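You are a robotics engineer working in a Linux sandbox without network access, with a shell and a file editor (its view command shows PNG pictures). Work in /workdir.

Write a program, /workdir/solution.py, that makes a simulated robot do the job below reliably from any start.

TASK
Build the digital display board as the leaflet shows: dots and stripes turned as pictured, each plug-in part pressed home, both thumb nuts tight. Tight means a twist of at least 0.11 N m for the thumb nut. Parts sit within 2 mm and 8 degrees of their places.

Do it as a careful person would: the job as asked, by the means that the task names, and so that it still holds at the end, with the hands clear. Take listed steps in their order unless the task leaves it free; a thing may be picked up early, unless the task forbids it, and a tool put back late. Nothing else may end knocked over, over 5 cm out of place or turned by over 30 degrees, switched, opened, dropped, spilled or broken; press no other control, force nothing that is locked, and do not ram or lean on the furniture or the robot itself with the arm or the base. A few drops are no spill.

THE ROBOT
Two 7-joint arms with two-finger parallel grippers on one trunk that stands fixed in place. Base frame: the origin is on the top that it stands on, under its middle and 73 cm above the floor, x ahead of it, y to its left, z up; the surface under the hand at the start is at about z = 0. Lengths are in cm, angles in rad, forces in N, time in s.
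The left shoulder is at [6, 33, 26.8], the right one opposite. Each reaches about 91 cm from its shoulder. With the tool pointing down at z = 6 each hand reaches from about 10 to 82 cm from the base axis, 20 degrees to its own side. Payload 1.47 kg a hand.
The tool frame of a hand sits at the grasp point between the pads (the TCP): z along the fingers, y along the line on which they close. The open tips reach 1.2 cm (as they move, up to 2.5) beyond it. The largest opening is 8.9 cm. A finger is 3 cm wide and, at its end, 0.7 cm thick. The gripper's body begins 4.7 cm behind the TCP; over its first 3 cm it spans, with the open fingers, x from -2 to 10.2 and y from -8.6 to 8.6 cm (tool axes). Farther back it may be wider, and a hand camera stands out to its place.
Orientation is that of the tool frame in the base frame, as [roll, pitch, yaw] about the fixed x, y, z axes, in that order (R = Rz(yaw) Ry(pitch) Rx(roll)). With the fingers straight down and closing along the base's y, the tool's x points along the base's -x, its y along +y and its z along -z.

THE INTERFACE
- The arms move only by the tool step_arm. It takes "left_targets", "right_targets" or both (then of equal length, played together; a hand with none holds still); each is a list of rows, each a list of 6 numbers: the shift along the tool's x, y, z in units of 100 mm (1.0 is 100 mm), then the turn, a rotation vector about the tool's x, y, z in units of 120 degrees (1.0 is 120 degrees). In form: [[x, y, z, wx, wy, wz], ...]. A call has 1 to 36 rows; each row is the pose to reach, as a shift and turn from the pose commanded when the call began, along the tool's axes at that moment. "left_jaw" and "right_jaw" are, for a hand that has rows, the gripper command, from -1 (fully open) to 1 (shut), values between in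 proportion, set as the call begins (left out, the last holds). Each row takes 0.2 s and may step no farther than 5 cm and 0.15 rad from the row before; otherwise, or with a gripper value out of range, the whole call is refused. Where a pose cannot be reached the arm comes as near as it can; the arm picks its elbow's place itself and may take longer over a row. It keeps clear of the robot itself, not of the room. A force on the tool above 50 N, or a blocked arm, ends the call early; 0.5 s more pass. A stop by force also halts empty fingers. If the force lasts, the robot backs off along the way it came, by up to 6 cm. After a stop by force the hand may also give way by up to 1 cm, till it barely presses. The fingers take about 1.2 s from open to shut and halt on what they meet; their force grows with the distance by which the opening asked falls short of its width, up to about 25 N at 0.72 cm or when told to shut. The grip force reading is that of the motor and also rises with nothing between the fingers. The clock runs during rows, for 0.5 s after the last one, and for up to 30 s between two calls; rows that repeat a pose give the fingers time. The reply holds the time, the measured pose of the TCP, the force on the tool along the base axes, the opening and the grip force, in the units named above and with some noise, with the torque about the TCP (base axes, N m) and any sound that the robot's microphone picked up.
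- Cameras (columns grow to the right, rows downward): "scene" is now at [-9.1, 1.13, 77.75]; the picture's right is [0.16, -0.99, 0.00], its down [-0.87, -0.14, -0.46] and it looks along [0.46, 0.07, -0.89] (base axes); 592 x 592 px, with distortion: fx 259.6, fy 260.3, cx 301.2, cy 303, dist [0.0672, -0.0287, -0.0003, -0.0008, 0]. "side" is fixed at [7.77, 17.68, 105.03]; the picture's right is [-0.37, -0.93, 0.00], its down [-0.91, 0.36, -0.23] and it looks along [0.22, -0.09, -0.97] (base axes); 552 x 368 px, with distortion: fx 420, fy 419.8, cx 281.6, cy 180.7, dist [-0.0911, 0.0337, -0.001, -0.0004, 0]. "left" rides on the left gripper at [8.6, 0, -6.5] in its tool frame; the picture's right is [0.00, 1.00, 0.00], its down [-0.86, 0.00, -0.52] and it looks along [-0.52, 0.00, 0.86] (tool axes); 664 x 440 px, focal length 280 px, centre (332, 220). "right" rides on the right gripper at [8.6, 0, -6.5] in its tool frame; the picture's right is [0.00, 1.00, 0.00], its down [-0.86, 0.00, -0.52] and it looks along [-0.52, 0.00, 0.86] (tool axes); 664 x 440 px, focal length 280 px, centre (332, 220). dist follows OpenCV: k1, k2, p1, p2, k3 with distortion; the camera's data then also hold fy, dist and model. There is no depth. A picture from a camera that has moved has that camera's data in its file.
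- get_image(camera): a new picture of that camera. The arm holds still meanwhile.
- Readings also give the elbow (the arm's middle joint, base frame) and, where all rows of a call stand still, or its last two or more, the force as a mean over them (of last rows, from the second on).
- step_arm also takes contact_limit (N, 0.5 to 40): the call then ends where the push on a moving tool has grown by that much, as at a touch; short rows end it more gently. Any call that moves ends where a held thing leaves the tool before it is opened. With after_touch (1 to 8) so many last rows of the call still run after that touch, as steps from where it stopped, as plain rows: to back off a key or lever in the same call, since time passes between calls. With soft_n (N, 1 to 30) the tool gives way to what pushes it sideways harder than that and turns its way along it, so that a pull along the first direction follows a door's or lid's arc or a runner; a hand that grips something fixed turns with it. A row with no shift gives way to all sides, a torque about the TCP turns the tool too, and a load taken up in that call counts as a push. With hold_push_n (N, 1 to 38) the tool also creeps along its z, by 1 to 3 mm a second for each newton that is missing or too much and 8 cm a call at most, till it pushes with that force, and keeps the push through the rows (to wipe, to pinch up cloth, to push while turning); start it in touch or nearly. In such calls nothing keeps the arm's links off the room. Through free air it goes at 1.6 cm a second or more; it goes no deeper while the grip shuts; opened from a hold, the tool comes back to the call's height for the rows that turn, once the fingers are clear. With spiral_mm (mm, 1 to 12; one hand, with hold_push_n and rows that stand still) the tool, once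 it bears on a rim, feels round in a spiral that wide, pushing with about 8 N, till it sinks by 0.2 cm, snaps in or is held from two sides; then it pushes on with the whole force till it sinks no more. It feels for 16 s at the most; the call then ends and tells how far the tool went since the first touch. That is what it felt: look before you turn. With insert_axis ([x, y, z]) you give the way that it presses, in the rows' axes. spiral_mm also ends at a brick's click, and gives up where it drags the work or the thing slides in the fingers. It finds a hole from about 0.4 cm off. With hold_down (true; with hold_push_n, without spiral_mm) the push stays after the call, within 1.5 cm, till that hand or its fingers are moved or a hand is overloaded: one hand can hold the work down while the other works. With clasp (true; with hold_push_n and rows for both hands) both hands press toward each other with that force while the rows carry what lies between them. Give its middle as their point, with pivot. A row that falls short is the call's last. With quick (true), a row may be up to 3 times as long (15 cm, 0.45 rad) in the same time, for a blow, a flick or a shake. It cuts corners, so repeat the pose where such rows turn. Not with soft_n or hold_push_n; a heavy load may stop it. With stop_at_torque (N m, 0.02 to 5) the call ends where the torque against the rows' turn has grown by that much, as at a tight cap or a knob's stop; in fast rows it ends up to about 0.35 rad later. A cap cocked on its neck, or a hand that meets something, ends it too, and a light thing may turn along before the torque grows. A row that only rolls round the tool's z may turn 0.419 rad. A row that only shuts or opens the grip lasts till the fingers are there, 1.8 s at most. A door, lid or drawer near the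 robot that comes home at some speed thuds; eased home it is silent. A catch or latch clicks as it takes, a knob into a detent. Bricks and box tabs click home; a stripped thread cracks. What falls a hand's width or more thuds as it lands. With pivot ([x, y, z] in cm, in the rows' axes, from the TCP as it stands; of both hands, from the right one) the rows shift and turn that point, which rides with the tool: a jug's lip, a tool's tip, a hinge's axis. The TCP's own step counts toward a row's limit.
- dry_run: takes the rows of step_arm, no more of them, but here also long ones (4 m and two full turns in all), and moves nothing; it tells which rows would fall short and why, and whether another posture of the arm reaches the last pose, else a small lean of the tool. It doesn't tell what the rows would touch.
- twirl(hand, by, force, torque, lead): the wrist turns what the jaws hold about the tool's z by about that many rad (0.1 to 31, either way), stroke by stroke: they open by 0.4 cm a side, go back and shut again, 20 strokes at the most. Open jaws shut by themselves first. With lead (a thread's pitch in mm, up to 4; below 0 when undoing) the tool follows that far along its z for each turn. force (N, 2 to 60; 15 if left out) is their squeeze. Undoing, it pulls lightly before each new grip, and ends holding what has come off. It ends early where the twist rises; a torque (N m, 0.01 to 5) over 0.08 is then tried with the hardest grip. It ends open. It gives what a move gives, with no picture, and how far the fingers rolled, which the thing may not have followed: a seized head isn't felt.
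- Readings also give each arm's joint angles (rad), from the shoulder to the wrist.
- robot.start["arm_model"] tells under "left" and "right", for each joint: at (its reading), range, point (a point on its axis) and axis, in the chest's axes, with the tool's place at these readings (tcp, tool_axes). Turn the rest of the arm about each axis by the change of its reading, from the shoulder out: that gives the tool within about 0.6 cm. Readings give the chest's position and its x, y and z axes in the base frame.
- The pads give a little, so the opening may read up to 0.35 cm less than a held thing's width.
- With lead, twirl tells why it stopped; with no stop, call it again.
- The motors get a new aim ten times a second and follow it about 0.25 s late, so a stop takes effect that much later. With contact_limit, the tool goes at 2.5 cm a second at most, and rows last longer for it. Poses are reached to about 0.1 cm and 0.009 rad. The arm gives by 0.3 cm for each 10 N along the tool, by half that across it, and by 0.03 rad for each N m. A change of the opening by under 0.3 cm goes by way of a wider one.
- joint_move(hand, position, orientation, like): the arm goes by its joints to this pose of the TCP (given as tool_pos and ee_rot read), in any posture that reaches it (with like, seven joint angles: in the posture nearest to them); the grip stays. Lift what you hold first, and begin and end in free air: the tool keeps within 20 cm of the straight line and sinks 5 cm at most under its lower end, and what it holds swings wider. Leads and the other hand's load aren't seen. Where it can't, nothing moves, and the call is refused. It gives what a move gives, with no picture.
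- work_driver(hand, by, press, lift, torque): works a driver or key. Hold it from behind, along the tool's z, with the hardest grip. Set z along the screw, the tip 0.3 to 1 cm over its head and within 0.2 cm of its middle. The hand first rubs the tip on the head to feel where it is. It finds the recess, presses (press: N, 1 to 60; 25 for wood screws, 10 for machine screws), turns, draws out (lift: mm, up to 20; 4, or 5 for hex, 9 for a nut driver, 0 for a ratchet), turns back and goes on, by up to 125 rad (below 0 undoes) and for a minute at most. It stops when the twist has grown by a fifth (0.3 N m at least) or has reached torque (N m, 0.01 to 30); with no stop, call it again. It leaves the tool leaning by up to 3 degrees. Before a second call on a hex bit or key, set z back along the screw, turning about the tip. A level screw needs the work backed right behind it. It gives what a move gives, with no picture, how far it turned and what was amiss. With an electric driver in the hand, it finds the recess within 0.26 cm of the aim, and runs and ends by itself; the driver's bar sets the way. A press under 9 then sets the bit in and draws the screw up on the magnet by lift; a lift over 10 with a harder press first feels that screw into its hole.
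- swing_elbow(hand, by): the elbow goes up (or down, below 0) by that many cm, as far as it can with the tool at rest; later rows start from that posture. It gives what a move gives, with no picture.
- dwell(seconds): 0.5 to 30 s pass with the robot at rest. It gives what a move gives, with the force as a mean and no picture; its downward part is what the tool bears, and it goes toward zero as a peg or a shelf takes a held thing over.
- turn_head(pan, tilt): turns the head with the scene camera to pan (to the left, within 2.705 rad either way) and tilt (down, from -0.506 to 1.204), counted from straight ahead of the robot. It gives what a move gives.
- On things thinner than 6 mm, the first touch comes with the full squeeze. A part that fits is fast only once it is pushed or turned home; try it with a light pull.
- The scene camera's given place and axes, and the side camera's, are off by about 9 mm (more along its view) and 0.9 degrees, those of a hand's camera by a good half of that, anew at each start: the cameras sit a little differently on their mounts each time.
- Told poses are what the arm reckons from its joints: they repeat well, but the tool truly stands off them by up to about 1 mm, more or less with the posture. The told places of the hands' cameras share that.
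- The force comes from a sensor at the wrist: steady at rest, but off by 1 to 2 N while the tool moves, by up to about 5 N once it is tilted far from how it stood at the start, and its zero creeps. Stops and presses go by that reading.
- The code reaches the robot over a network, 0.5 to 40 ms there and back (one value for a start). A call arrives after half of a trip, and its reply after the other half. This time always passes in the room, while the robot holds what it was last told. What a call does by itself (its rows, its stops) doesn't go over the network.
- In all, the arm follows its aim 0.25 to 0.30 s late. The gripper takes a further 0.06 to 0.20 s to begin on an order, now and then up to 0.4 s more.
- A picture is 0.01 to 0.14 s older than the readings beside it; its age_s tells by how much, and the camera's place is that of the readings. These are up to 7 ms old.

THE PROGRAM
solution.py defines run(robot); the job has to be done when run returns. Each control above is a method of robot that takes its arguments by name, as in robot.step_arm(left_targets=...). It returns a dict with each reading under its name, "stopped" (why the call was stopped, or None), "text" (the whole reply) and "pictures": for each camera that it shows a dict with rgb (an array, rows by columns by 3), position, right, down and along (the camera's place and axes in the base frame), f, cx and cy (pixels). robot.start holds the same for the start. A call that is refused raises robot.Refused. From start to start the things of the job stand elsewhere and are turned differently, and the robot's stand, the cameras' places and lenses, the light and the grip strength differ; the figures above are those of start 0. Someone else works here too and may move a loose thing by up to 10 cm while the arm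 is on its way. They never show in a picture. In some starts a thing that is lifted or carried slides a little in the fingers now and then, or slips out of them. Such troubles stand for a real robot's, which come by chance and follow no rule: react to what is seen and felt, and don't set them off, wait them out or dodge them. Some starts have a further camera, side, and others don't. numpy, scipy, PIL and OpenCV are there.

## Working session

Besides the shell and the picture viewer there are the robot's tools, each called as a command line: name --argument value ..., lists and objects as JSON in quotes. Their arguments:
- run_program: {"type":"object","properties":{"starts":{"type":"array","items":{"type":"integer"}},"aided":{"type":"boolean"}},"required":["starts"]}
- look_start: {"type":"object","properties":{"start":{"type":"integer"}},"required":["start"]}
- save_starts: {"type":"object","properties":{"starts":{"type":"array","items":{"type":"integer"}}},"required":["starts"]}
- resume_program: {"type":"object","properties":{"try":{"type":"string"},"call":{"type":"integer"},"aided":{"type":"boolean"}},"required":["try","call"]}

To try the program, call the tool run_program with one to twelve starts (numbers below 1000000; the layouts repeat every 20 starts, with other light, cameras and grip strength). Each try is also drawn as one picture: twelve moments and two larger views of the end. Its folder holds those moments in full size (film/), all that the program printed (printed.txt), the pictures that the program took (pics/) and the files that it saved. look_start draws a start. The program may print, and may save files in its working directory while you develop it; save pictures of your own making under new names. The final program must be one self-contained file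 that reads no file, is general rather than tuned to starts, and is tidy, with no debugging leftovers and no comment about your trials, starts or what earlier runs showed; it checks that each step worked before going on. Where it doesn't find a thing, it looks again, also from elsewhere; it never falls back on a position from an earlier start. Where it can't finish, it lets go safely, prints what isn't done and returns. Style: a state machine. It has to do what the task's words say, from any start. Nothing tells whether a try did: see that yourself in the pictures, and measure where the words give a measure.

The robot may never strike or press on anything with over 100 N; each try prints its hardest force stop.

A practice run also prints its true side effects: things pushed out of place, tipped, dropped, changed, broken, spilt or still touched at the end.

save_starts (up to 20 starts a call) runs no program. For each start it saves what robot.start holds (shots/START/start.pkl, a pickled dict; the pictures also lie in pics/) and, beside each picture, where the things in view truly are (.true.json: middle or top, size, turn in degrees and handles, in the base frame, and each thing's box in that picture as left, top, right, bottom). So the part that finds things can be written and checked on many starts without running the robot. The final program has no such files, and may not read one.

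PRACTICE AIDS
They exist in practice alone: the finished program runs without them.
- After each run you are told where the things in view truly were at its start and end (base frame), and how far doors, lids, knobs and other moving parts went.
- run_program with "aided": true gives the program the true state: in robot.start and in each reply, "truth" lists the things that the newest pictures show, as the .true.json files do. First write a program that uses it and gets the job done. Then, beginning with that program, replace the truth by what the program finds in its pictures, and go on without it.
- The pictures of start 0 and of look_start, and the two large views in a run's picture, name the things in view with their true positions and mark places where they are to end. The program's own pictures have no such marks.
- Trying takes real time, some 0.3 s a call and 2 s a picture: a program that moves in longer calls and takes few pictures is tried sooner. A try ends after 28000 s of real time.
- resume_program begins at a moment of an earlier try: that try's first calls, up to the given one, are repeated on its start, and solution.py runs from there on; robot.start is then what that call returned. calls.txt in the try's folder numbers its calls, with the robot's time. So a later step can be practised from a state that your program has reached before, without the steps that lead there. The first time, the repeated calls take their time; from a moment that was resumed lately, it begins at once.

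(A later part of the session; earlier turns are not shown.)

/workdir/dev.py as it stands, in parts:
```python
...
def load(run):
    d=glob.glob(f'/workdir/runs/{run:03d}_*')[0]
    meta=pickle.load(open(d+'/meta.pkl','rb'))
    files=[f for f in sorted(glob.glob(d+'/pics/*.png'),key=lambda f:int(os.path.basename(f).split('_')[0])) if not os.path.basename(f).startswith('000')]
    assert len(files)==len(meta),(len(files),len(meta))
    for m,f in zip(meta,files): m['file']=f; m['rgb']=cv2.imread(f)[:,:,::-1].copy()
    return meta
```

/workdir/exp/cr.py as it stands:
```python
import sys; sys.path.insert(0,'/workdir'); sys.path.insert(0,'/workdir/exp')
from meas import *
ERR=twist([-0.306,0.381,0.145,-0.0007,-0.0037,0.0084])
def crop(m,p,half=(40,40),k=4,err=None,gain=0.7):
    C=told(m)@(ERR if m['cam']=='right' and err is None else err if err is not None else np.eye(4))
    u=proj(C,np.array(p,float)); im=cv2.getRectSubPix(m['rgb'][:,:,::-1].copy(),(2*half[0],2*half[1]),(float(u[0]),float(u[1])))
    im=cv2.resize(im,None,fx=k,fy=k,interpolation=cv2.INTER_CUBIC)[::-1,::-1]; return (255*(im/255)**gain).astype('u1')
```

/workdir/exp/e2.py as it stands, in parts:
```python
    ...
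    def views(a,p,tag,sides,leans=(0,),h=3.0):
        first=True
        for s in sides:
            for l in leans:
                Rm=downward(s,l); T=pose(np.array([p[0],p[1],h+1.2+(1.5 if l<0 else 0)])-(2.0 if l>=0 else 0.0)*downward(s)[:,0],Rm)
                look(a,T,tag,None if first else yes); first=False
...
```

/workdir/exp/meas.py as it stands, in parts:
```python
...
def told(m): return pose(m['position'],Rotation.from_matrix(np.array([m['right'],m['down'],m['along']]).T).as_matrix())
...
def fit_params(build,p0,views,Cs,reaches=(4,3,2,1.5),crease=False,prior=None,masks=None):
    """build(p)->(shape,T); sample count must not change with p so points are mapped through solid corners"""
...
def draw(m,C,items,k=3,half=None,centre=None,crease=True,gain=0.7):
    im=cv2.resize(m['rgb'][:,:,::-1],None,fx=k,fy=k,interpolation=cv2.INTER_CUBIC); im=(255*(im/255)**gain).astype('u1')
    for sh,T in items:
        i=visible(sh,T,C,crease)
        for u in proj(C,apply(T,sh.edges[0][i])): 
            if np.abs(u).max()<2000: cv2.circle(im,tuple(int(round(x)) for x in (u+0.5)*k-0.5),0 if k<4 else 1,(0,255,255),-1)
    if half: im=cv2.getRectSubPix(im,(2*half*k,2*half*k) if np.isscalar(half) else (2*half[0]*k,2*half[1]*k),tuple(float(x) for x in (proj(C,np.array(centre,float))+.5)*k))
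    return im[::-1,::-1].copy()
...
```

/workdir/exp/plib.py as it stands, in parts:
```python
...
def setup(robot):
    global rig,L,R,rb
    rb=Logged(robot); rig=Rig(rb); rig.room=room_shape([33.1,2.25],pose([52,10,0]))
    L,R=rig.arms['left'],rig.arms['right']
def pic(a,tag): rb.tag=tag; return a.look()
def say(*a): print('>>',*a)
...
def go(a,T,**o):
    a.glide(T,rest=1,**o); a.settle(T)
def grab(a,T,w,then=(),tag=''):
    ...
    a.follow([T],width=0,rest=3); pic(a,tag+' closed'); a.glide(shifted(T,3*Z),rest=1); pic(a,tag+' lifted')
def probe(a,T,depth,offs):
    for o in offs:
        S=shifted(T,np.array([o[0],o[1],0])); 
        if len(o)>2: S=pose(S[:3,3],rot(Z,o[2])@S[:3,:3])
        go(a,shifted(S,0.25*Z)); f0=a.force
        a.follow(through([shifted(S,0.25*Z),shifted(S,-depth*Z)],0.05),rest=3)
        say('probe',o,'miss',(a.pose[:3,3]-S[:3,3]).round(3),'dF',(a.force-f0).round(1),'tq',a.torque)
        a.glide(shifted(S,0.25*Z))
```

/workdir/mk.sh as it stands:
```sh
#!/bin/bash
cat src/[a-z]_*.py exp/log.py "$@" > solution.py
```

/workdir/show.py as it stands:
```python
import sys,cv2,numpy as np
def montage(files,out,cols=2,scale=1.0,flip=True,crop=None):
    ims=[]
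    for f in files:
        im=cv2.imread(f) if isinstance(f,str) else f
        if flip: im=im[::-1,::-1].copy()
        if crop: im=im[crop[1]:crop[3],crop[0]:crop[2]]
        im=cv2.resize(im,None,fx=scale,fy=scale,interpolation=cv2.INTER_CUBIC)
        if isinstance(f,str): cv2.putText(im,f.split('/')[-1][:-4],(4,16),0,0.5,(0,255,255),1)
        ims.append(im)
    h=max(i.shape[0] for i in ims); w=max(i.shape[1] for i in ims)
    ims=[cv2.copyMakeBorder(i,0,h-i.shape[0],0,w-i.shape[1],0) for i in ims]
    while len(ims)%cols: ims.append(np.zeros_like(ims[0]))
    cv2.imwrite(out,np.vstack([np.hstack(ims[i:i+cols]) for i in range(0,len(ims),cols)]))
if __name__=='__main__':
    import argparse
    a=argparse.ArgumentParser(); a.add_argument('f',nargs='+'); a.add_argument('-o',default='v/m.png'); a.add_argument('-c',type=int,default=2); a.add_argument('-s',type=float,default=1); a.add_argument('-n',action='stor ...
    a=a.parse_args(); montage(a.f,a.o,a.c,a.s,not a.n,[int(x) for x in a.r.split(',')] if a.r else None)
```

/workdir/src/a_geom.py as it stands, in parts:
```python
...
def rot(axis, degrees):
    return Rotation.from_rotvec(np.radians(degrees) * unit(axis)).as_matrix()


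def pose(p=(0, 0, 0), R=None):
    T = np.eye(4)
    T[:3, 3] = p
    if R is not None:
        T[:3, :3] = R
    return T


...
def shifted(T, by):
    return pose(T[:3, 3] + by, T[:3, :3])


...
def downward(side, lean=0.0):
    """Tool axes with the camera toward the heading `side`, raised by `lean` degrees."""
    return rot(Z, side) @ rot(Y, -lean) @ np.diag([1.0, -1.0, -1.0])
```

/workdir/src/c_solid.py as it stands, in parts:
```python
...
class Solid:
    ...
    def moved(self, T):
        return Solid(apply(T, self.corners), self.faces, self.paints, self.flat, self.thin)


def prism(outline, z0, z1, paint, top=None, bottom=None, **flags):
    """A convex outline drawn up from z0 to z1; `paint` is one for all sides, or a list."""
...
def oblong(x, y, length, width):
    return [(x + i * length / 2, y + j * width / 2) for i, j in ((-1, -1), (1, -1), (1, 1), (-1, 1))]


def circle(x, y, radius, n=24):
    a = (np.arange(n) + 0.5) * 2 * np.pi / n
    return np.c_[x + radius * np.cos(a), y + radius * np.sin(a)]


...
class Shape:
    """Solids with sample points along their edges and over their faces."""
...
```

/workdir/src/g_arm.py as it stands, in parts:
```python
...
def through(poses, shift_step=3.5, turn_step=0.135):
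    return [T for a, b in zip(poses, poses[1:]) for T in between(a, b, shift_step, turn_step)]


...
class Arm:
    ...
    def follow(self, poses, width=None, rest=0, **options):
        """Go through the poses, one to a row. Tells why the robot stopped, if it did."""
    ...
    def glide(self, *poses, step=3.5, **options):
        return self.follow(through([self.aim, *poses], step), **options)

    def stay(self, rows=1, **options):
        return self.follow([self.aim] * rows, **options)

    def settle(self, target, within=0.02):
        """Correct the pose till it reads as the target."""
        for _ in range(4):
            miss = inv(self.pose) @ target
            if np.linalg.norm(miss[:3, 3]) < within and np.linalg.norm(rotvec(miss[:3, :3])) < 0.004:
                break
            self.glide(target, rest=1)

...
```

resume_program --try "006_start0" --call 21 --aided true

```text
start 0: the program ran to its end; ended at 91 s after 48 calls; force stops 0; side effects: d digit4 is still touched; picture: runs/007_start0/film.png
truly, at the start (base frame, cm): coin cell middle [29.8, -28.6, 2.0], turned -90.0 degrees; red window pane middle [38.8, -23.3, 2.1], turned -90.0 degrees; digit module middle [40.1, 38.7, 0.7], turned 132.0 degrees; digit module middle [30.6, 32.3, 1.8], turned 131.0 degrees; digit module middle [31.3, 44.1, 0.7], turned 129.0 degrees; digit module middle [22.3, 16.5, 0.7], turned 103.0 degrees; colon module middle [46.2, 40.4, 0.7], turned 153.0 degrees; long chip middle [19.3, 21.4, 0.5], turned -153.0 degrees; short chip middle [44.6, 12.4, 0.5], turned 86.0 degrees; blue capacitor middle [25.1, 36.6, 0.7], turned -178.0 degrees; brown capacitor middle [23.9, 9.3, 0.5], turned 118.0 degrees; orange relay middle [31.7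, 37.8, 1.0], turned 57.0 degrees; buzzer module middle [45.2, 5.3, 0.8], turned -37.0 degrees; white fuse middle [29.7, -23.7, 2.0], turned -90.0 degrees; red button cap middle [45.7, -14.6, 0.5], turned 132.0 degrees; yellow button cap middle [58.3, -21.4, 0.5], turned 74.0 degrees
truly, at the end (base frame, cm): white spacer middle [18.3, 11.7, 0.9], turned -7.0 degrees; white spacer middle [11.2, -3.2, 0.9], turned -91.0 degrees; red window pane middle [38.8, -23.3, 2.1], turned -90.0 degrees; digit module middle [40.1, 38.7, 0.7], turned 132.0 degrees; digit module middle [30.6, 32.3, 1.8], turned 131.0 degrees; digit module middle [31.3, 44.1, 0.7], turned 129.0 degrees; digit module middle [36.3, 7.3, 3.1], turned -90.0 degrees; colon module middle [46.2, 40.4, 0.7], turned 153.0 degrees; long chip middle [19.3, 21.4, 0.5], turned -153.0 degrees; short chip middle [44.6, 12.4, 0.5], turned 86.0 degrees; blue capacitor middle [25.1, 36.6, 0.7], turned -178.0 degrees; brown capacitor middle [23.9, 9.3, 0.5], turned 118.0 degrees; orange relay middle [31.7, 37.8, 1.0], turned 57.0 degrees; buzzer module middle [45.2, 5.3, 0.8], turned -37.0 degrees; white fuse middle [29.7, -23.7, 2.0], turned -90.0 degrees; red button cap middle [45.7, -14.6, 0.5], turned 132.0 degrees
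_ r 3  p=[36.35, 7.29, 5.73] F=[0.0, 0.4, -0.4] w=3.4 g=25.1  
>> 5.8 [-0.05 -0.06 -0.07] [ 0.   0.4 -0.4]
   #28 69.1 step_ r 3  p=[36.33, 7.3, 5.62] F=[0.1, 0.3, -0.2] w=3.4 g=25.7  
>> 5.7 [-0.07 -0.05 -0.08] [ 0.1  0.3 -0.2]
   #29 70.2 step_ r 3  p=[36.32, 7.27, 5.52] F=[-0.1, 0.4, -0.6] w=3.4 g=25.1  
>> 5.6 [-0.08 -0.08 -0.08] [-0.1  0.4 -0.6]
   #30 71.4 step_ r 3  p=[36.32, 7.31, 5.4] F=[0.0, 0.3, -0.3] w=3.4 g=24.3  
>> 5.5 [-0.08 -0.04 -0.1 ] [ 0.   0.3 -0.3]
   #31 72.6 step_ r 3  p=[36.35, 7.29, 5.32] F=[0.1, 0.3, 0.0] w=3.4 g=24.7  
>> 5.4 [-0.05 -0.06 -0.08] [0.1 0.3 0. ]
   #32 73.8 step_ r 3  p=[36.34, 7.29, 5.25] F=[0.0, 0.2, 0.9] w=3.4 g=24.7  
>> 5.3 [-0.06 -0.06 -0.05] [0.  0.2 0.9]
   #33 75.0 step_ r 3  p=[36.34, 7.3, 5.2] F=[-0.1, 0.1, 1.5] w=3.4 g=24.7  
>> 5.2 [-0.06 -0.05  0.  ] [-0.1  0.1  1.5]
   #34 76.2 step_ r 3  p=[36.33, 7.3, 5.13] F=[-0.5, -0.4, 3.5] w=3.4 g=25.3  
>> 5.1 [-0.07 -0.05  0.03] [-0.5 -0.4  3.5]
   #35 77.4 step_ r 3  p=[36.34, 7.31, 5.1] F=[-1.1, -0.7, 4.5] w=3.4 g=24.8  
>> 5.0 [-0.06 -0.04  0.1 ] [-1.1 -0.7  4.5]
   #36 78.6 step_ r 3  p=[36.34, 7.32, 5.09] F=[-0.9, -1.3, 4.7] w=3.4 g=25.1  
>> 4.9 [-0.06 -0.03  0.19] [-0.9 -1.3  4.7]
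   #37 79.8 step_ r 3  p=[36.34, 7.36, 4.99] F=[-1.3, -1.0, 4.9] w=3.4 g=24.5  
>> 4.8 [-0.06  0.01  0.19] [-1.3 -1.   4.9]
   #38 81.0 step_ r 3  p=[36.34, 7.37, 4.94] F=[-1.6, -0.4, 5.8] w=3.4 g=24.7  
>> 4.7 [-0.06  0.02  0.24] [-1.6 -0.4  5.8]
   #39 82.2 step_ r 3  p=[36.36, 7.37, 4.9] F=[-1.9, -0.6, 7.1] w=3.4 g=24.5  
>> 4.6 [-0.04  0.02  0.3 ] [-1.9 -0.6  7.1]
   #40 83.3 step_ r 3  p=[36.33, 7.42, 4.71] F=[-1.2, -0.1, 5.6] w=3.4 g=25.0  heard: snap
>> 4.5 [-0.07  0.07  0.21] [-1.2 -0.1  5.6]
   #41 84.5 step_ r 3  p=[36.34, 7.43, 4.69] F=[-1.8, -1.8, 8.0] w=3.4 g=25.4  
>> 4.4 [-0.06  0.08  0.29] [-1.8 -1.8  8. ]
   #42 85.7 step_ r 3  p=[36.34, 7.43, 4.69] F=[-1.8, -1.6, 8.2] w=3.4 g=24.5  
>> 4.3 [-0.06  0.08  0.39] [-1.8 -1.6  8.2]
   #43 pic 2 right in
   #44 87.0 step_ r 3  p=[36.34, 7.43, 4.69] F=[-0.8, 0.3, 4.1] w=3.4 g=24.9  
>> 4.6 [-0.06  0.08  0.09] [-0.8  0.3  4.1]
   #45 88.2 step_ r 3  p=[36.33, 7.37, 4.75] F=[-0.8, 2.2, -1.7] w=3.4 g=24.6  
>> 4.9 [-0.07  0.02 -0.15] [-0.8  2.2 -1.7]
   #46 89.3 step_ r 3  p=[36.37, 7.35, 5.1] F=[-0.2, 0.5, -1.5] w=3.4 g=24.4  
>> 5.2 [-0.03  0.   -0.1 ] [-0.2  0.5 -1.5]
   #47 90.5 step_ r 3  p=[36.37, 7.32, 5.42] F=[-0.4, 0.2, -1.9] w=3.4 g=25.2  
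>> 5.5 [-0.03 -0.03 -0.08] [-0.4  0.2 -1.9]
   #48 pic 3 right pulled
```

```bash
cd /workdir && grep '>>' runs/007_start0/printed.txt | head -26; python3 - <<'E'
import sys; sys.path.insert(0,'/workdir/exp')
import glob,pickle
from show import *
fs=sorted(glob.glob('runs/007_start0/pics/*right.png')); print(fs)
montage(fs[-2:],'v/m.png',2,2,crop=(200,40,464,260))
for m in pickle.load(open('runs/007_start0/meta.pkl','rb')): print(m['tag'],m['T']['right'][:3,3],[(t['centre'],t['foot_top_z'],t['tilt']) for t in m['truth'] if 'digit' in t['name'] and t['centre'][1]<20])
E
```

```text
>> small steps x
>> 1 [-0.04 -0.03 -0.07] [-0.      0.0036  0.0002]
>> 2 [ 0.   -0.02 -0.09] [-0.      0.0036  0.0002]
>> 3 [-0.04 -0.02 -0.09] [-0.      0.0036  0.0002]
>> 4 [-0.08 -0.02 -0.09] [-0.      0.0036  0.0002]
>> 3 [-0.04 -0.02 -0.09] [-0.      0.0036  0.0002]
>> 2 [ 0.   -0.02 -0.09] [-0.      0.0036  0.0002]
>> 1 [ 0.04 -0.02 -0.09] [-0.      0.0036  0.0002]
>> 0 [-0.02 -0.04 -0.12] [-0.      0.0036  0.0002]
>> -1 [ 0.02 -0.05 -0.12] [-0.      0.0036  0.0002]
>> small steps y
>> 1 [-0.02 -0.08 -0.12] [-0.      0.0036  0.0002]
>> 2 [-0.01 -0.02 -0.12] [-0.      0.0036  0.0002]
>> 3 [-0.01 -0.07 -0.12] [-0.      0.0036  0.0002]
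>> 4 [-0.01 -0.11 -0.12] [-0.      0.0036  0.0002]
>> 3 [-0.01 -0.07 -0.12] [-0.      0.0036  0.0002]
>> 2 [-0.01 -0.03 -0.12] [-0.      0.0036  0.0002]
>> 1 [-0.01  0.01 -0.12] [-0.      0.0036  0.0002]
>> 0 [-0.02 -0.04 -0.1 ] [-0.      0.0036  0.0002]
>> -1 [-0.02  0.   -0.1 ] [-0.      0.0036  0.0002]
>> down
>> 6.2 [-0.07 -0.07 -0.1 ] [ 0.1 -0.1 -0.3]
>> 6.0 [-0.06 -0.08 -0.02] [-0.4  0.1 -0.1]
>> 5.8 [-0.05 -0.06 -0.07] [ 0.   0.4 -0.4]
>> 5.7 [-0.07 -0.05 -0.08] [ 0.1  0.3 -0.2]
>> 5.6 [-0.08 -0.08 -0.08] [-0.1  0.4 -0.6]
['runs/007_start0/pics/031_right.png', 'runs/007_start0/pics/079_right.png', 'runs/007_start0/pics/085_right.png']
 [35.87  7.81 11.52] [([35.8, 7.8, 9.2], [8.5, 9.9], 0)]
 [35.87  7.81 11.52] [([35.8, 7.8, 9.2], [8.5, 9.9], 0)]
in [36.34  7.43  4.69] [([36.3, 7.4, 2.4], [1.7, 3.1], 0)]
pulled [36.37  7.32  5.42] [([36.3, 7.3, 3.1], [2.4, 3.8], 0)]
```

View /workdir/v/m.png

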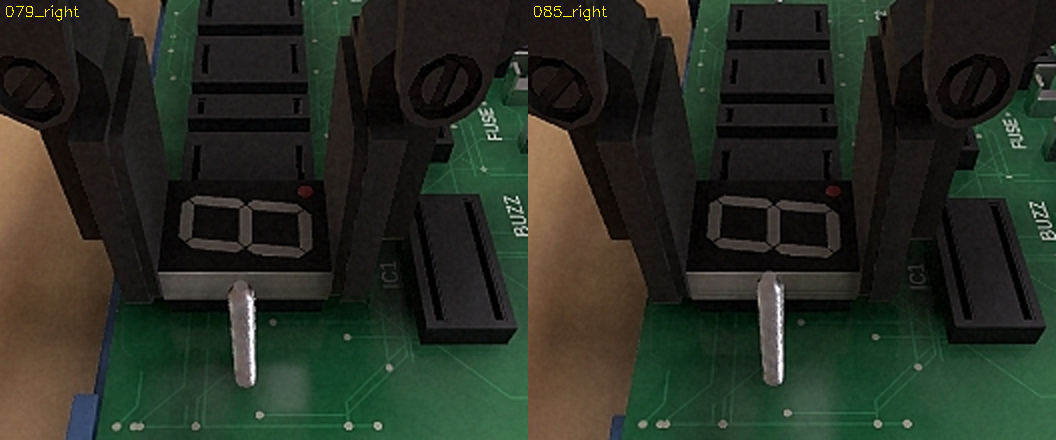

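```bash
cd /workdir && python3 - <<'E'
s=open('exp/plib.py').read()
s=s[:s.index('def probe')]+'''def probe(a,T,offs,up=0.55,depth=0.45):
    """T: tool pose at first touch"""
    for o in offs:
        S=shifted(T,np.array([o[0],o[1],0])); 
        if len(o)>2: S=pose(S[:3,3],rot(Z,o[2])@S[:3,:3])
        a.glide(shifted(S,(up+0.6)*Z),shifted(S,up*Z),rest=1); f0=a.force; p0=a.pose
        a.follow(through([shifted(S,up*Z),shifted(S,-depth*Z)],0.12),rest=2)
        say('probe',o,'start',(p0[:2,3]-T[:2,3]).round(2),'end',(a.pose[:3,3]-T[:3,3]).round(2),'dF',(a.force-f0).round(1),'snap' if 'heard' in rig.reading['text'] else '')
        a.glide(shifted(S,(up+0.6)*Z),step=0.5)
def push(a,F,rows=8,**o):
    r=a.stay(rows,hold_push_n=F,**o); a.aim=a.pose; return r
'''
s=s.replace("a.glide(T,rest=1,**o); a.settle(T)","a.glide(T,rest=1,**o)")
open('exp/plib.py','w').write(s)
E
cat > exp/e4.py <<'E'
def run(robot):
    setup(robot)
    T=pose([36.35,7.35,5.25],downward(90))
    R.glide(shifted(T,2*Z),rest=1)
    probe(R,T,[(0,0),(.1,0),(.2,0),(.3,0),(-.1,0),(-.2,0),(-.3,0),(0,.1),(0,.2),(0,.3),(0,-.1),(0,-.2),(0,-.3),(0,0,3),(0,0,6),(0,0,-4),(0,0,-8)])
    pic(R,'probed')
    for o in ((.3,.1,0),(-.2,-.3,0)):
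        R.glide(shifted(T,np.array(o)+0.3*Z),rest=1)
        push(R,12,4,spiral_mm=4); pic(R,'spiral')
        R.glide(shifted(R.pose,1.5*Z),step=0.5)
    R.glide(shifted(T,0.4*Z),rest=1)
    push(R,10); push(R,18); push(R,28); pic(R,'pushed')
    for k in range(6): R.glide(shifted(R.aim,0.15*Z),rest=2)
E
./mk.sh exp/plib.py exp/e4.py
```

```text
(no output)
```

resume_program --try "006_start0" --call 21 --aided true

```text
start 0: the program ran to its end; ended at 180 s after 74 calls; force stops 0; side effects: d digit4 is still touched; picture: runs/008_start0/film.png
truly, at the start (base frame, cm): coin cell middle [29.8, -28.6, 2.0], turned -90.0 degrees; red window pane middle [38.8, -23.3, 2.1], turned -90.0 degrees; digit module middle [40.1, 38.7, 0.7], turned 132.0 degrees; digit module middle [30.6, 32.3, 1.8], turned 131.0 degrees; digit module middle [31.3, 44.1, 0.7], turned 129.0 degrees; digit module middle [22.3, 16.5, 0.7], turned 103.0 degrees; colon module middle [46.2, 40.4, 0.7], turned 153.0 degrees; long chip middle [19.3, 21.4, 0.5], turned -153.0 degrees; short chip middle [44.6, 12.4, 0.5], turned 86.0 degrees; blue capacitor middle [25.1, 36.6, 0.7], turned -178.0 degrees; brown capacitor middle [23.9, 9.3, 0.5], turned 118.0 degrees; orange relay middle [31.7, 37.8, 1.0], turned 57.0 degrees; buzzer module middle [45.2, 5.3, 0.8], turned -37.0 degrees; white fuse middle [29.7, -23.7, 2.0], turned -90.0 degrees; red button cap middle [45.7, -14.6, 0.5], turned 132.0 degrees; yellow button cap middle [58.3, -21.4, 0.5], turned 74.0 degrees
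truly, at the end (base frame, cm): white spacer middle [18.3, 11.7, 0.9], turned -7.0 degrees; white spacer middle [11.2, -3.2, 0.9], turned -91.0 degrees; red window pane middle [38.8, -23.3, 2.1], turned -90.0 degrees; digit module middle [40.1, 38.7, 0.7], turned 132.0 degrees; digit module middle [30.6, 32.3, 1.8], turned 131.0 degrees; digit module middle [31.3, 44.1, 0.7], turned 129.0 degrees; digit module middle [36.4, 7.4, 2.6], turned -90.0 degrees; colon module middle [46.2, 40.4, 0.7], turned 153.0 degrees; long chip middle [19.3, 21.4, 0.5], turned -153.0 degrees; short chip middle [44.6, 12.4, 0.5], turned 86.0 degrees; blue capacitor middle [25.1, 36.6, 0.7], turned -178.0 degrees; brown capacitor middle [23.9, 9.3, 0.5], turned 118.0 degrees; orange relay middle [31.7, 37.8, 1.0], turned 57.0 degrees; buzzer module middle [45.2, 5.3, 0.8], turned -37.0 degrees; red button cap middle [45.7, -14.6, 0.5], turned 132.0 degrees; yellow button cap middle [58.3, -21.4, 0.5], turned 74.0 degrees
] 
   #48 124.0 step_ r 4  p=[36.18, 7.36, 6.31] F=[-3.1, 0.9, -1.7] w=3.4 g=24.9  
   #49 125.4 step_ r 4  p=[36.37, 7.36, 5.76] F=[2.4, 1.2, -1.1] w=3.4 g=25.0  
   #50 128.2 step_ r 11  p=[36.35, 7.37, 4.83] F=[-0.1, 0.2, 0.7] w=3.4 g=24.7  
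>> probe (0, 0, -4) start [0.02 0.01] end [ 0.    0.02 -0.42] dF [-2.5 -1.   1.8] 
   #51 129.6 step_ r 4  p=[36.35, 7.3, 6.33] F=[1.0, 0.3, -1.1] w=3.4 g=25.3  
   #52 130.8 step_ r 3  p=[36.58, 7.37, 5.87] F=[4.4, 1.0, -1.5] w=3.4 g=24.8  
   #53 133.6 step_ r 11  p=[36.61, 7.43, 5.08] F=[4.0, 0.9, 3.0] w=3.4 g=24.9  
>> probe (0, 0, -8) start [0.23 0.02] end [ 0.26  0.08 -0.17] dF [-0.4 -0.1  4.5] 
   #54 135.0 step_ r 4  p=[36.56, 7.33, 6.35] F=[4.6, 0.2, -1.5] w=3.4 g=24.4  
   #55 pic 2 right probed
   #56 136.2 step_ r 3  p=[36.59, 7.46, 5.49] F=[-1.0, 0.1, -1.1] w=3.4 g=24.5  
   #57 153.6 step_ r 4 {'hold_push_n': 12, 'spiral_mm': 4} p=[36.24, 7.6, 4.92] F=[10.7, 4.5, 3.4] w=3.4 g=24.7  the right tool went since the first touch: [-0.38, 0.12, -0.22]
   #58 pic 3 right spiral
   #59 155.1 step_ r 4  p=[36.09, 7.41, 6.11] F=[10.4, 2.5, -0.4] w=3.4 g=24.6  
   #60 156.1 step_ r 2  p=[36.2, 7.28, 5.68] F=[13.0, 8.8, 1.1] w=3.4 g=25.4  
   #61 163.8 step_ r 4 {'hold_push_n': 12, 'spiral_mm': 4} p=[36.36, 7.38, 4.68] F=[-0.6, 0.2, 0.9] w=3.4 g=25.2 stopped in row 4 (right hand): it sank and bears again, or is held from two sides; the commanded pose is now the measured one the right tool went since the first touch: [0.15, 0.09, -0.43]
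   #62 pic 4 right spiral
   #63 165.2 step_ r 4  p=[36.37, 7.33, 6.11] F=[0.3, 0.4, -2.0] w=3.4 g=25.0  
   #64 166.2 step_ r 2  p=[36.4, 7.35, 5.72] F=[-0.5, 0.2, -1.6] w=3.4 g=24.8  
   #65 168.4 step_ r 8 {'hold_push_n': 10} p=[36.41, 7.4, 4.9] F=[-1.9, -0.8, 6.5] w=3.4 g=24.3  
   #66 170.6 step_ r 8 {'hold_push_n': 18} p=[36.4, 7.42, 4.88] F=[-4.5, -4.9, 15.4] w=3.4 g=24.8  
   #67 172.8 step_ r 8 {'hold_push_n': 28} p=[36.42, 7.51, 4.74] F=[-7.8, -9.3, 26.5] w=3.4 g=25.4  
   #68 pic 5 right pushed
   #69 174.0 step_ r 3  p=[36.42, 7.51, 4.74] F=[-6.3, -6.5, 21.6] w=3.4 g=25.2  
   #70 175.2 step_ r 3  p=[36.42, 7.51, 4.74] F=[-5.6, -5.2, 19.3] w=3.4 g=25.0  
   #71 176.4 step_ r 3  p=[36.42, 7.5, 4.75] F=[-4.7, -3.4, 14.9] w=3.4 g=25.1  
   #72 177.6 step_ r 3  p=[36.42, 7.5, 4.75] F=[-4.2, -2.1, 12.3] w=3.4 g=25.5  
   #73 178.8 step_ r 3  p=[36.42, 7.49, 4.75] F=[-2.4, -0.5, 8.0] w=3.4 g=25.2  
   #74 179.9 step_ r 3  p=[36.42, 7.49, 4.75] F=[-1.8, 0.9, 5.6] w=3.4 g=24.9
```

```bash
cd /workdir && grep '>>' runs/008_start0/printed.txt; tail -27 runs/008_start0/printed.txt | cut -c1-420
```

```text
>> probe (0, 0) start [-0.06 -0.06] end [-0.03  0.04 -0.24] dF [-1.4  0.   5.2] 
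>> probe (0.1, 0) start [ 0.04 -0.04] end [ 0.05  0.03 -0.08] dF [-2.7 -2.   8.3] 
>> probe (0.2, 0) start [0.21 0.01] end [ 0.19  0.03 -0.07] dF [-2.5 -0.8  8.6] 
>> probe (0.3, 0) start [0.27 0.01] end [ 0.28  0.03 -0.09] dF [-2.3 -0.8  8.2] 
>> probe (-0.1, 0) start [-0.17 -0.02] end [-0.09  0.03 -0.28] dF [-2.1 -2.1  7.2] 
>> probe (-0.2, 0) start [-0.23  0.02] end [-0.18  0.01 -0.14] dF [-1.4 -2.2  8.8] 
>> probe (-0.3, 0) start [-0.28  0.  ] end [-0.24  0.06 -0.14] dF [-1.5 -2.3  8.3] 
>> probe (0, 0.1) start [-0.06  0.09] end [-0.06  0.12 -0.13] dF [-2.2 -1.9  9.4] 
>> probe (0, 0.2) start [-0.08  0.17] end [ 0.    0.22 -0.2 ] dF [-1.2 -1.8  6.4] snap
>> probe (0, 0.3) start [-0.03  0.28] end [-0.02  0.32 -0.25] dF [-1.6 -2.5  7. ] 
>> probe (0, -0.1) start [-0.06 -0.03] end [-0.04  0.   -0.43] dF [-0.4 -0.1  1.6] 
>> probe (0, -0.2) start [-0.04 -0.09] end [-0.03 -0.05 -0.42] dF [0.  0.  0.2] 
>> probe (0, -0.3) start [-0.03 -0.12] end [-0.06 -0.1  -0.39] dF [ 0.   0.6 -0.3] 
>> probe (0, 0, 3) start [-0.08 -0.03] end [-0.04  0.02 -0.45] dF [0.6 0.1 1.4] 
>> probe (0, 0, 6) start [-0.12  0.03] end [-0.15  0.11 -0.19] dF [-2.  -1.1  6. ] 
>> probe (0, 0, -4) start [0.02 0.01] end [ 0.    0.02 -0.42] dF [-2.5 -1.   1.8] 
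>> probe (0, 0, -8) start [0.23 0.02] end [ 0.26  0.08 -0.17] dF [-0.4 -0.1  4.5] 
   #50 128.2 step_ r 11  p=[36.35, 7.37, 4.83] F=[-0.1, 0.2, 0.7] w=3.4 g=24.7  
>> probe (0, 0, -4) start [0.02 0.01] end [ 0.    0.02 -0.42] dF [-2.5 -1.   1.8] 
   #51 129.6 step_ r 4  p=[36.35, 7.3, 6.33] F=[1.0, 0.3, -1.1] w=3.4 g=25.3  
   #52 130.8 step_ r 3  p=[36.58, 7.37, 5.87] F=[4.4, 1.0, -1.5] w=3.4 g=24.8  
   #53 133.6 step_ r 11  p=[36.61, 7.43, 5.08] F=[4.0, 0.9, 3.0] w=3.4 g=24.9  
>> probe (0, 0, -8) start [0.23 0.02] end [ 0.26  0.08 -0.17] dF [-0.4 -0.1  4.5] 
   #54 135.0 step_ r 4  p=[36.56, 7.33, 6.35] F=[4.6, 0.2, -1.5] w=3.4 g=24.4  
   #55 pic 2 right probed
   #56 136.2 step_ r 3  p=[36.59, 7.46, 5.49] F=[-1.0, 0.1, -1.1] w=3.4 g=24.5  
   #57 153.6 step_ r 4 {'hold_push_n': 12, 'spiral_mm': 4} p=[36.24, 7.6, 4.92] F=[10.7, 4.5, 3.4] w=3.4 g=24.7  the right tool went since the first touch: [-0.38, 0.12, -0.22]
   #58 pic 3 right spiral
   #59 155.1 step_ r 4  p=[36.09, 7.41, 6.11] F=[10.4, 2.5, -0.4] w=3.4 g=24.6  
   #60 156.1 step_ r 2  p=[36.2, 7.28, 5.68] F=[13.0, 8.8, 1.1] w=3.4 g=25.4  
   #61 163.8 step_ r 4 {'hold_push_n': 12, 'spiral_mm': 4} p=[36.36, 7.38, 4.68] F=[-0.6, 0.2, 0.9] w=3.4 g=25.2 stopped in row 4 (right hand): it sank and bears again, or is held from two sides; the commanded pose is now the measured one the right tool went since the first touch: [0.15, 0.09, -0.43]
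   #62 pic 4 right spiral
   #63 165.2 step_ r 4  p=[36.37, 7.33, 6.11] F=[0.3, 0.4, -2.0] w=3.4 g=25.0  
   #64 166.2 step_ r 2  p=[36.4, 7.35, 5.72] F=[-0.5, 0.2, -1.6] w=3.4 g=24.8  
   #65 168.4 step_ r 8 {'hold_push_n': 10} p=[36.41, 7.4, 4.9] F=[-1.9, -0.8, 6.5] w=3.4 g=24.3  
   #66 170.6 step_ r 8 {'hold_push_n': 18} p=[36.4, 7.42, 4.88] F=[-4.5, -4.9, 15.4] w=3.4 g=24.8  
   #67 172.8 step_ r 8 {'hold_push_n': 28} p=[36.42, 7.51, 4.74] F=[-7.8, -9.3, 26.5] w=3.4 g=25.4  
   #68 pic 5 right pushed
   #69 174.0 step_ r 3  p=[36.42, 7.51, 4.74] F=[-6.3, -6.5, 21.6] w=3.4 g=25.2  
   #70 175.2 step_ r 3  p=[36.42, 7.51, 4.74] F=[-5.6, -5.2, 19.3] w=3.4 g=25.0  
   #71 176.4 step_ r 3  p=[36.42, 7.5, 4.75] F=[-4.7, -3.4, 14.9] w=3.4 g=25.1  
   #72 177.6 step_ r 3  p=[36.42, 7.5, 4.75] F=[-4.2, -2.1, 12.3] w=3.4 g=25.5  
   #73 178.8 step_ r 3  p=[36.42, 7.49, 4.75] F=[-2.4, -0.5, 8.0] w=3.4 g=25.2  
   #74 179.9 step_ r 3  p=[36.42, 7.49, 4.75] F=[-1.8, 0.9, 5.6] w=3.4 g=24.9  
```

```bash
cd /workdir && sed -n '4,66p' runs/008_start0/printed.txt | grep -v '>>' | cut -c1-100 | sed 's/step_ r//; s/w=3.4.*g=....//' ; python3 - <<'E'
import sys; sys.path.insert(0,'/workdir/exp')
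import glob,pickle
from show import *
fs=sorted(glob.glob('runs/008_start0/pics/*right.png')); print(fs)
montage(fs[-4:],'v/m.png',4,1.7,crop=(220,80,444,240))
for m in pickle.load(open('runs/008_start0/meta.pkl','rb')): print(m['tag'],m['T']['right'][:3,3],[(t['centre'],t['foot_top_z'],t['tilt'],t['yaw']) for t in m['truth'] if 'digit' in t['name'] and t['centre'][1]<20])
E
```

```text
   #4 44.7  3  p=[36.29, 7.29, 5.74] F=[0.1, -0.2, -0.1]   
   #5 47.5  11  p=[36.32, 7.39, 5.01] F=[-1.3, -0.2, 5.1]   
   #6 48.9  4  p=[36.29, 7.27, 6.28] F=[0.2, 0.4, -0.9]   
   #7 50.0  3  p=[36.39, 7.31, 5.7] F=[0.2, 0.6, -0.9]   
   #8 52.8  11  p=[36.4, 7.38, 5.17] F=[-2.5, -1.4, 7.4]   
   #9 54.2  4  p=[36.38, 7.31, 6.27] F=[-0.4, -0.7, -1.4]   
   #10 55.4  3  p=[36.56, 7.36, 5.73] F=[-0.3, 0.3, -1.0]   
   #11 58.2  11  p=[36.54, 7.38, 5.18] F=[-2.8, -0.5, 7.6]   
   #12 59.6  4  p=[36.47, 7.32, 6.31] F=[-0.4, 0.3, -1.1]   
   #13 60.8  3  p=[36.62, 7.36, 5.71] F=[-0.8, 0.5, -0.8]   
   #14 63.6  11  p=[36.63, 7.38, 5.16] F=[-3.1, -0.3, 7.4]   
   #15 65.0  4  p=[36.57, 7.3, 6.29] F=[-0.4, 0.0, -1.0]   
   #16 66.2  3  p=[36.18, 7.33, 5.67] F=[0.6, 0.6, -1.1]   
   #17 69.0  11  p=[36.26, 7.38, 4.97] F=[-1.5, -1.5, 6.1]   
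   #18 70.3  4  p=[36.24, 7.3, 6.31] F=[-0.1, 0.6, -1.4]   
   #19 71.5  3  p=[36.12, 7.37, 5.71] F=[1.1, 2.4, -0.9]   
   #20 74.3  11  p=[36.17, 7.36, 5.11] F=[-0.3, 0.2, 7.9]   
   #21 75.7  4  p=[36.11, 7.31, 6.26] F=[0.6, 0.8, -1.1]   
   #22 76.9  3  p=[36.07, 7.35, 5.82] F=[1.4, 2.4, -1.1]   
   #23 79.7  11  p=[36.11, 7.41, 5.11] F=[-0.1, 0.1, 7.2]   
   #24 81.1  4  p=[36.04, 7.35, 6.28] F=[1.7, 1.9, -1.4]   
   #25 82.3  3  p=[36.29, 7.44, 5.69] F=[-0.2, 0.2, -1.9]   
   #26 85.1  11  p=[36.29, 7.47, 5.12] F=[-2.4, -1.7, 7.5]   
   #27 86.5  4  p=[36.28, 7.42, 6.34] F=[0.0, 0.4, -1.3]   
   #28 87.7  3  p=[36.27, 7.52, 5.71] F=[-0.1, 0.2, -1.3]   
   #29 90.4  11  p=[36.35, 7.57, 5.05] F=[-1.3, -1.6, 5.1]   heard: snap
   #30 91.8  4  p=[36.34, 7.5, 6.33] F=[-0.2, 0.4, -1.4]   
   #31 93.0  3  p=[36.32, 7.63, 5.73] F=[0.2, 0.4, -1.6]   
   #32 95.8  11  p=[36.33, 7.67, 5.0] F=[-1.4, -2.1, 5.4]   
   #33 97.2  4  p=[36.32, 7.61, 6.31] F=[0.1, -0.1, -1.3]   
   #34 98.4  3  p=[36.29, 7.32, 5.75] F=[0.1, 3.3, -1.2]   
   #35 101.2  11  p=[36.31, 7.35, 4.82] F=[-0.3, 3.2, 0.4]   
   #36 102.6  4  p=[36.31, 7.24, 6.34] F=[-0.5, 3.1, -1.1]   
   #37 103.8  3  p=[36.31, 7.26, 5.86] F=[0.0, 4.6, -0.6]   
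   #38 106.5  11  p=[36.32, 7.3, 4.83] F=[0.0, 4.6, -0.4]   
   #39 107.9  4  p=[36.3, 7.18, 6.34] F=[-0.1, 3.6, -1.2]   
   #40 109.1  3  p=[36.32, 7.23, 5.9] F=[-0.6, 6.1, -0.8]   
   #41 111.9  11  p=[36.29, 7.25, 4.86] F=[-0.6, 6.7, -1.1]   
   #42 113.3  4  p=[36.32, 7.16, 6.34] F=[-0.6, 4.5, -1.0]   
   #43 114.5  3  p=[36.27, 7.32, 5.75] F=[-0.9, 1.2, -1.5]   
   #44 117.3  11  p=[36.31, 7.37, 4.8] F=[-0.3, 1.3, -0.1]   
   #45 118.7  4  p=[36.26, 7.29, 6.36] F=[-1.2, 0.5, -1.5]   
   #46 119.9  3  p=[36.23, 7.38, 5.75] F=[-3.2, 1.5, -1.0]   
   #47 122.7  11  p=[36.2, 7.46, 5.06] F=[-5.2, 0.4, 5.0]   
   #48 124.0  4  p=[36.18, 7.36, 6.31] F=[-3.1, 0.9, -1.7]   
   #49 125.4  4  p=[36.37, 7.36, 5.76] F=[2.4, 1.2, -1.1]   
   #50 128.2  11  p=[36.35, 7.37, 4.83] F=[-0.1, 0.2, 0.7]   
['runs/008_start0/pics/032_right.png', 'runs/008_start0/pics/101_right.png', 'runs/008_start0/pics/105_right.png', 'runs/008_start0/pics/110_right.png', 'runs/008_start0/pics/117_right.png']
 [35.87  7.81 11.52] [([35.8, 7.8, 9.2], [8.5, 9.9], 0, -98.0)]
 [35.87  7.81 11.52] [([35.8, 7.8, 9.2], [8.5, 9.9], 0, -98.0)]
probed [36.56  7.33  6.35] [([36.5, 7.3, 4.0], [3.3, 4.7], 1, -96.0)]
spiral [36.24  7.6   4.92] [([36.2, 7.6, 2.6], [1.9, 3.4], 1, -89.0)]
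spiral [36.36  7.38  4.68] [([36.3, 7.3, 2.4], [1.6, 3.1], 2, -90.0)]
pushed [36.42  7.51  4.74] [([36.4, 7.4, 2.6], [1.8, 3.3], 1, -90.0)]
```

View /workdir/v/m.png

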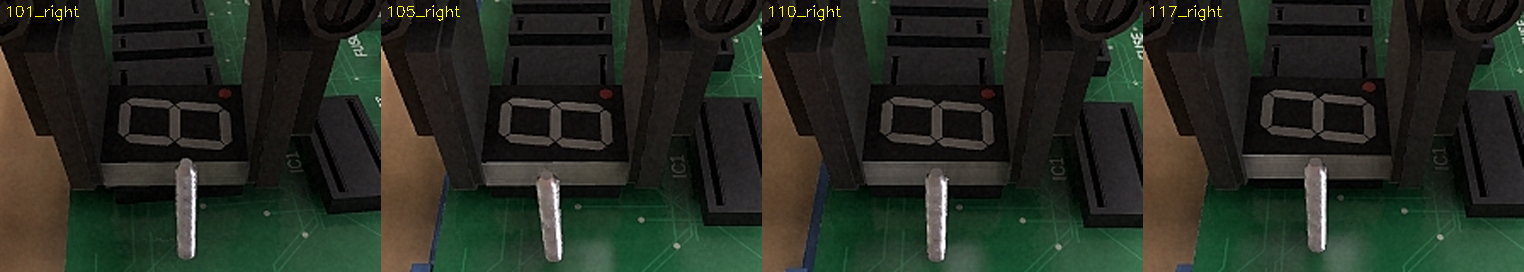

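```bash
cd /workdir
python3 - <<'E'
s=open('exp/plib.py').read()
s=s.replace("        a.glide(shifted(S,(up+0.6)*Z),step=0.5)\n","        if a.pose[2,3]<T[2,3]-0.22: return True\n        a.glide(shifted(S,up*Z),step=0.5)\n").replace("shifted(S,(up+0.6)*Z),shifted(S,up*Z)","shifted(S,up*Z)")
open('exp/plib.py','w').write(s)
E
cat > exp/e4.py <<'E'
def run(robot):
    setup(robot)
    T=pose([36.37,7.35,5.28],downward(90))
    R.glide(shifted(T,2*Z),rest=1)
    probe(R,T,[(x,0) for x in (.4,.3,.25,.2,.15,.1,.05,0)],depth=0.55)
    pic(R,'probed')
    push(R,10); push(R,18); pic(R,'pushed')
E
./mk.sh exp/plib.py exp/e4.py
```

```text
(no output)
```

resume_program --try "006_start0" --call 21 --aided true

```text
start 0: the program ran to its end; ended at 73 s after 21 calls; force stops 0; side effects: d digit4 is still touched; picture: runs/009_start0/film.png
truly, at the start (base frame, cm): coin cell middle [29.8, -28.6, 2.0], turned -90.0 degrees; red window pane middle [38.8, -23.3, 2.1], turned -90.0 degrees; digit module middle [40.1, 38.7, 0.7], turned 132.0 degrees; digit module middle [30.6, 32.3, 1.8], turned 131.0 degrees; digit module middle [31.3, 44.1, 0.7], turned 129.0 degrees; digit module middle [22.3, 16.5, 0.7], turned 103.0 degrees; colon module middle [46.2, 40.4, 0.7], turned 153.0 degrees; long chip middle [19.3, 21.4, 0.5], turned -153.0 degrees; short chip middle [44.6, 12.4, 0.5], turned 86.0 degrees; blue capacitor middle [25.1, 36.6, 0.7], turned -178.0 degrees; brown capacitor middle [23.9, 9.3, 0.5], turned 118.0 degrees; orange relay middle [31.7, 37.8, 1.0], turned 57.0 degrees; buzzer module middle [45.2, 5.3, 0.8], turned -37.0 degrees; white fuse middle [29.7, -23.7, 2.0], turned -90.0 degrees; red button cap middle [45.7,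 -14.6, 0.5], turned 132.0 degrees; yellow button cap middle [58.3, -21.4, 0.5], turned 74.0 degrees
truly, at the end (base frame, cm): white spacer middle [18.3, 11.7, 0.9], turned -7.0 degrees; white spacer middle [11.2, -3.2, 0.9], turned -91.0 degrees; red window pane middle [38.8, -23.3, 2.1], turned -90.0 degrees; digit module middle [40.1, 38.7, 0.7], turned 132.0 degrees; digit module middle [30.6, 32.3, 1.8], turned 131.0 degrees; digit module middle [31.3, 44.1, 0.7], turned 129.0 degrees; digit module middle [36.3, 7.4, 2.3], turned -90.0 degrees; colon module middle [46.2, 40.4, 0.7], turned 153.0 degrees; long chip middle [19.3, 21.4, 0.5], turned -153.0 degrees; short chip middle [44.6, 12.4, 0.5], turned 86.0 degrees; blue capacitor middle [25.1, 36.6, 0.7], turned -178.0 degrees; brown capacitor middle [23.9, 9.3, 0.5], turned 118.0 degrees; orange relay middle [31.7, 37.8, 1.0], turned 57.0 degrees; buzzer module middle [45.2, 5.3, 0.8], turned -37.0 degrees; red button cap middle [45.7, -14.6, 0.5], turned 132.0 degrees; yellow button cap middle [58.3, -21.4, 0.5], turned 74.0 degrees
   #1 pic 0 left 
   #2 pic 1 right 
   #3 43.5 step_ r 3  p=[36.31, 7.27, 7.19] F=[0.1, 0.2, -0.1] w=3.4 g=24.7  
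   #4 44.5 step_ r 2  p=[36.76, 7.28, 5.76] F=[0.0, 0.3, -0.1] w=3.4 g=24.7  
   #5 47.5 step_ r 12  p=[36.81, 7.45, 5.17] F=[-1.1, -1.9, 9.0] w=3.4 g=24.5  
>> probe (0.4, 0) start [ 0.39 -0.07] end [ 0.44  0.1  -0.11] dF [-1.1 -2.2  9.1] 
   #6 48.7 step_ r 3  p=[36.77, 7.3, 5.79] F=[0.1, 0.1, -0.6] w=3.4 g=24.8  
   #7 49.7 step_ r 2  p=[36.66, 7.29, 5.79] F=[-0.2, 0.4, -0.6] w=3.4 g=24.5  
   #8 52.6 step_ r 12  p=[36.73, 7.46, 5.16] F=[-1.2, -1.0, 8.8] w=3.4 g=25.1  
>> probe (0.3, 0) start [ 0.29 -0.06] end [ 0.36  0.11 -0.12] dF [-1.  -1.4  9.4] 
   #9 53.8 step_ r 3  p=[36.6, 7.31, 5.75] F=[-0.6, 0.1, -0.2] w=3.4 g=25.0  
   #10 54.8 step_ r 2  p=[36.61, 7.32, 5.77] F=[-0.4, 0.0, -0.5] w=3.4 g=25.4  
   #11 57.8 step_ r 12  p=[36.66, 7.43, 5.19] F=[-0.7, -1.1, 8.8] w=3.4 g=25.0  
>> probe (0.25, 0) start [ 0.24 -0.03] end [ 0.29  0.08 -0.09] dF [-0.3 -1.1  9.3] 
   #12 59.0 step_ r 3  p=[36.55, 7.29, 5.73] F=[-0.1, -0.3, -0.3] w=3.4 g=25.2  
   #13 60.0 step_ r 2  p=[36.52, 7.26, 5.76] F=[-0.3, 0.0, -0.4] w=3.4 g=24.8  
   #14 63.0 step_ r 12  p=[36.68, 7.43, 5.16] F=[-1.4, -1.2, 9.0] w=3.4 g=25.1  
>> probe (0.2, 0) start [ 0.15 -0.09] end [ 0.31  0.08 -0.12] dF [-1.1 -1.2  9.4] 
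   #15 64.2 step_ r 3  p=[36.55, 7.28, 5.78] F=[-0.1, 0.3, -0.4] w=3.4 g=24.9  
   #16 65.2 step_ r 2  p=[36.57, 7.29, 5.78] F=[0.0, 0.1, 0.0] w=3.4 g=25.3  
   #17 68.2 step_ r 12  p=[36.4, 7.4, 4.96] F=[-3.5, -1.4, 6.3] w=3.4 g=25.0  
>> probe (0.15, 0) start [ 0.2  -0.06] end [ 0.03  0.05 -0.32] dF [-3.5 -1.5  6.3] 
   #18 pic 2 right probed
   #19 70.4 step_ r 8 {'hold_push_n': 10} p=[36.39, 7.45, 4.7] F=[-4.8, -2.0, 10.3] w=3.4 g=24.6  heard: snap
   #20 72.6 step_ r 8 {'hold_push_n': 18} p=[36.39, 7.46, 4.69] F=[-6.6, -4.6, 17.8] w=3.4 g=24.6  
   #21 pic 3 right pushed
```

```bash
cd /workdir
sed -i 's/ERR=twist(\[-0.306,0.381,0.145,-0.0007,-0.0037,0.0084\])/ERR=twist([-0.306,0.381,0.145,-0.0007,-0.0037,0.0084]); ERR[:3,3]+=-0.19*np.array([0,-.5177,.8555])/' exp/cr.py
cat > exp/m4.py <<'E'
import sys; sys.path.insert(0,'/workdir/exp')
from cr import *
m3=load(3); m4=load(4)
def C(m): return told(m)@ERR
TB=pose([33.1,2.25,0],rot(Z,-90))
out=[]
def do(name,build,p0,views,ctr,reaches=(3,2,1.5),half=(60,45),crease=True,n=3,k=4,prior=0.2):
    p,e=fit_params(build,p0,views,[C(m) for m in views],reaches,crease=crease,prior=prior)
    print(name,p,round(e,3))
    for m in views[:n]: out.append(draw(m,C(m),[build(p)],k=k,half=half,centre=ctr))
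    return p
def clips(p):
    u,v,du,l,gap,th,top,floor,es,ew,et=p
    S=[]
    for s in (-1,1):
        for t in (-1,1): S.append(prism(oblong(u+s*du,v+t*(gap+th)/2,l,th),1.6,top,'metal'))
        S.append(prism(oblong(u+s*du,v,l,gap),1.6,floor,'metal'))
        S.append(prism(oblong(u+s*es,v,0.1,ew),1.6,et,'metal'))
    return Shape(S),TB
do('clips',clips,[0.1,-4.3,1.0,0.5,0.62,0.1,2.55,2.0,1.75,0.6,2.5],m4[13:16],[28.8,2.15,2])
def rack(p):
    x,y,fy,bl,bw,bt,du,cy,hl,hw,ht,fz=p
    S=[prism(oblong(x,fy+s*du,bw,bl),1.0,bt,'wood') for s in (-1,1)]+[prism(oblong(y,cy,hw,hl),1.0,ht,'wood')]
    S.append(prism(circle(0,0,.3,16),-1.6,1.6,'white').moved(pose([x,fy,fz],rot(X,90))))
    return Shape(S),np.eye(4)
do('rack',rack,[29.75,29.8,-23.7,.4,1.0,1.9,1.0,-28.6,2.6,.9,1.7,2.0],m4[20:24],[29.8,-26,1.5],reaches=(4,3,2,1.5),half=(80,60),k=3,n=4)
montage(out,'v/m.png',3,1,flip=False)
E
python3 exp/m4.py
```

```text
clips [ 0.096 -4.227  1.004  0.496  0.746  0.07   2.501  2.139  1.725  0.599  2.597] 0.346
rack [ 29.821  29.893 -23.745   0.411   0.97    1.935   1.009 -28.618   2.498   0.984   1.795   2.03 ] 0.365
```

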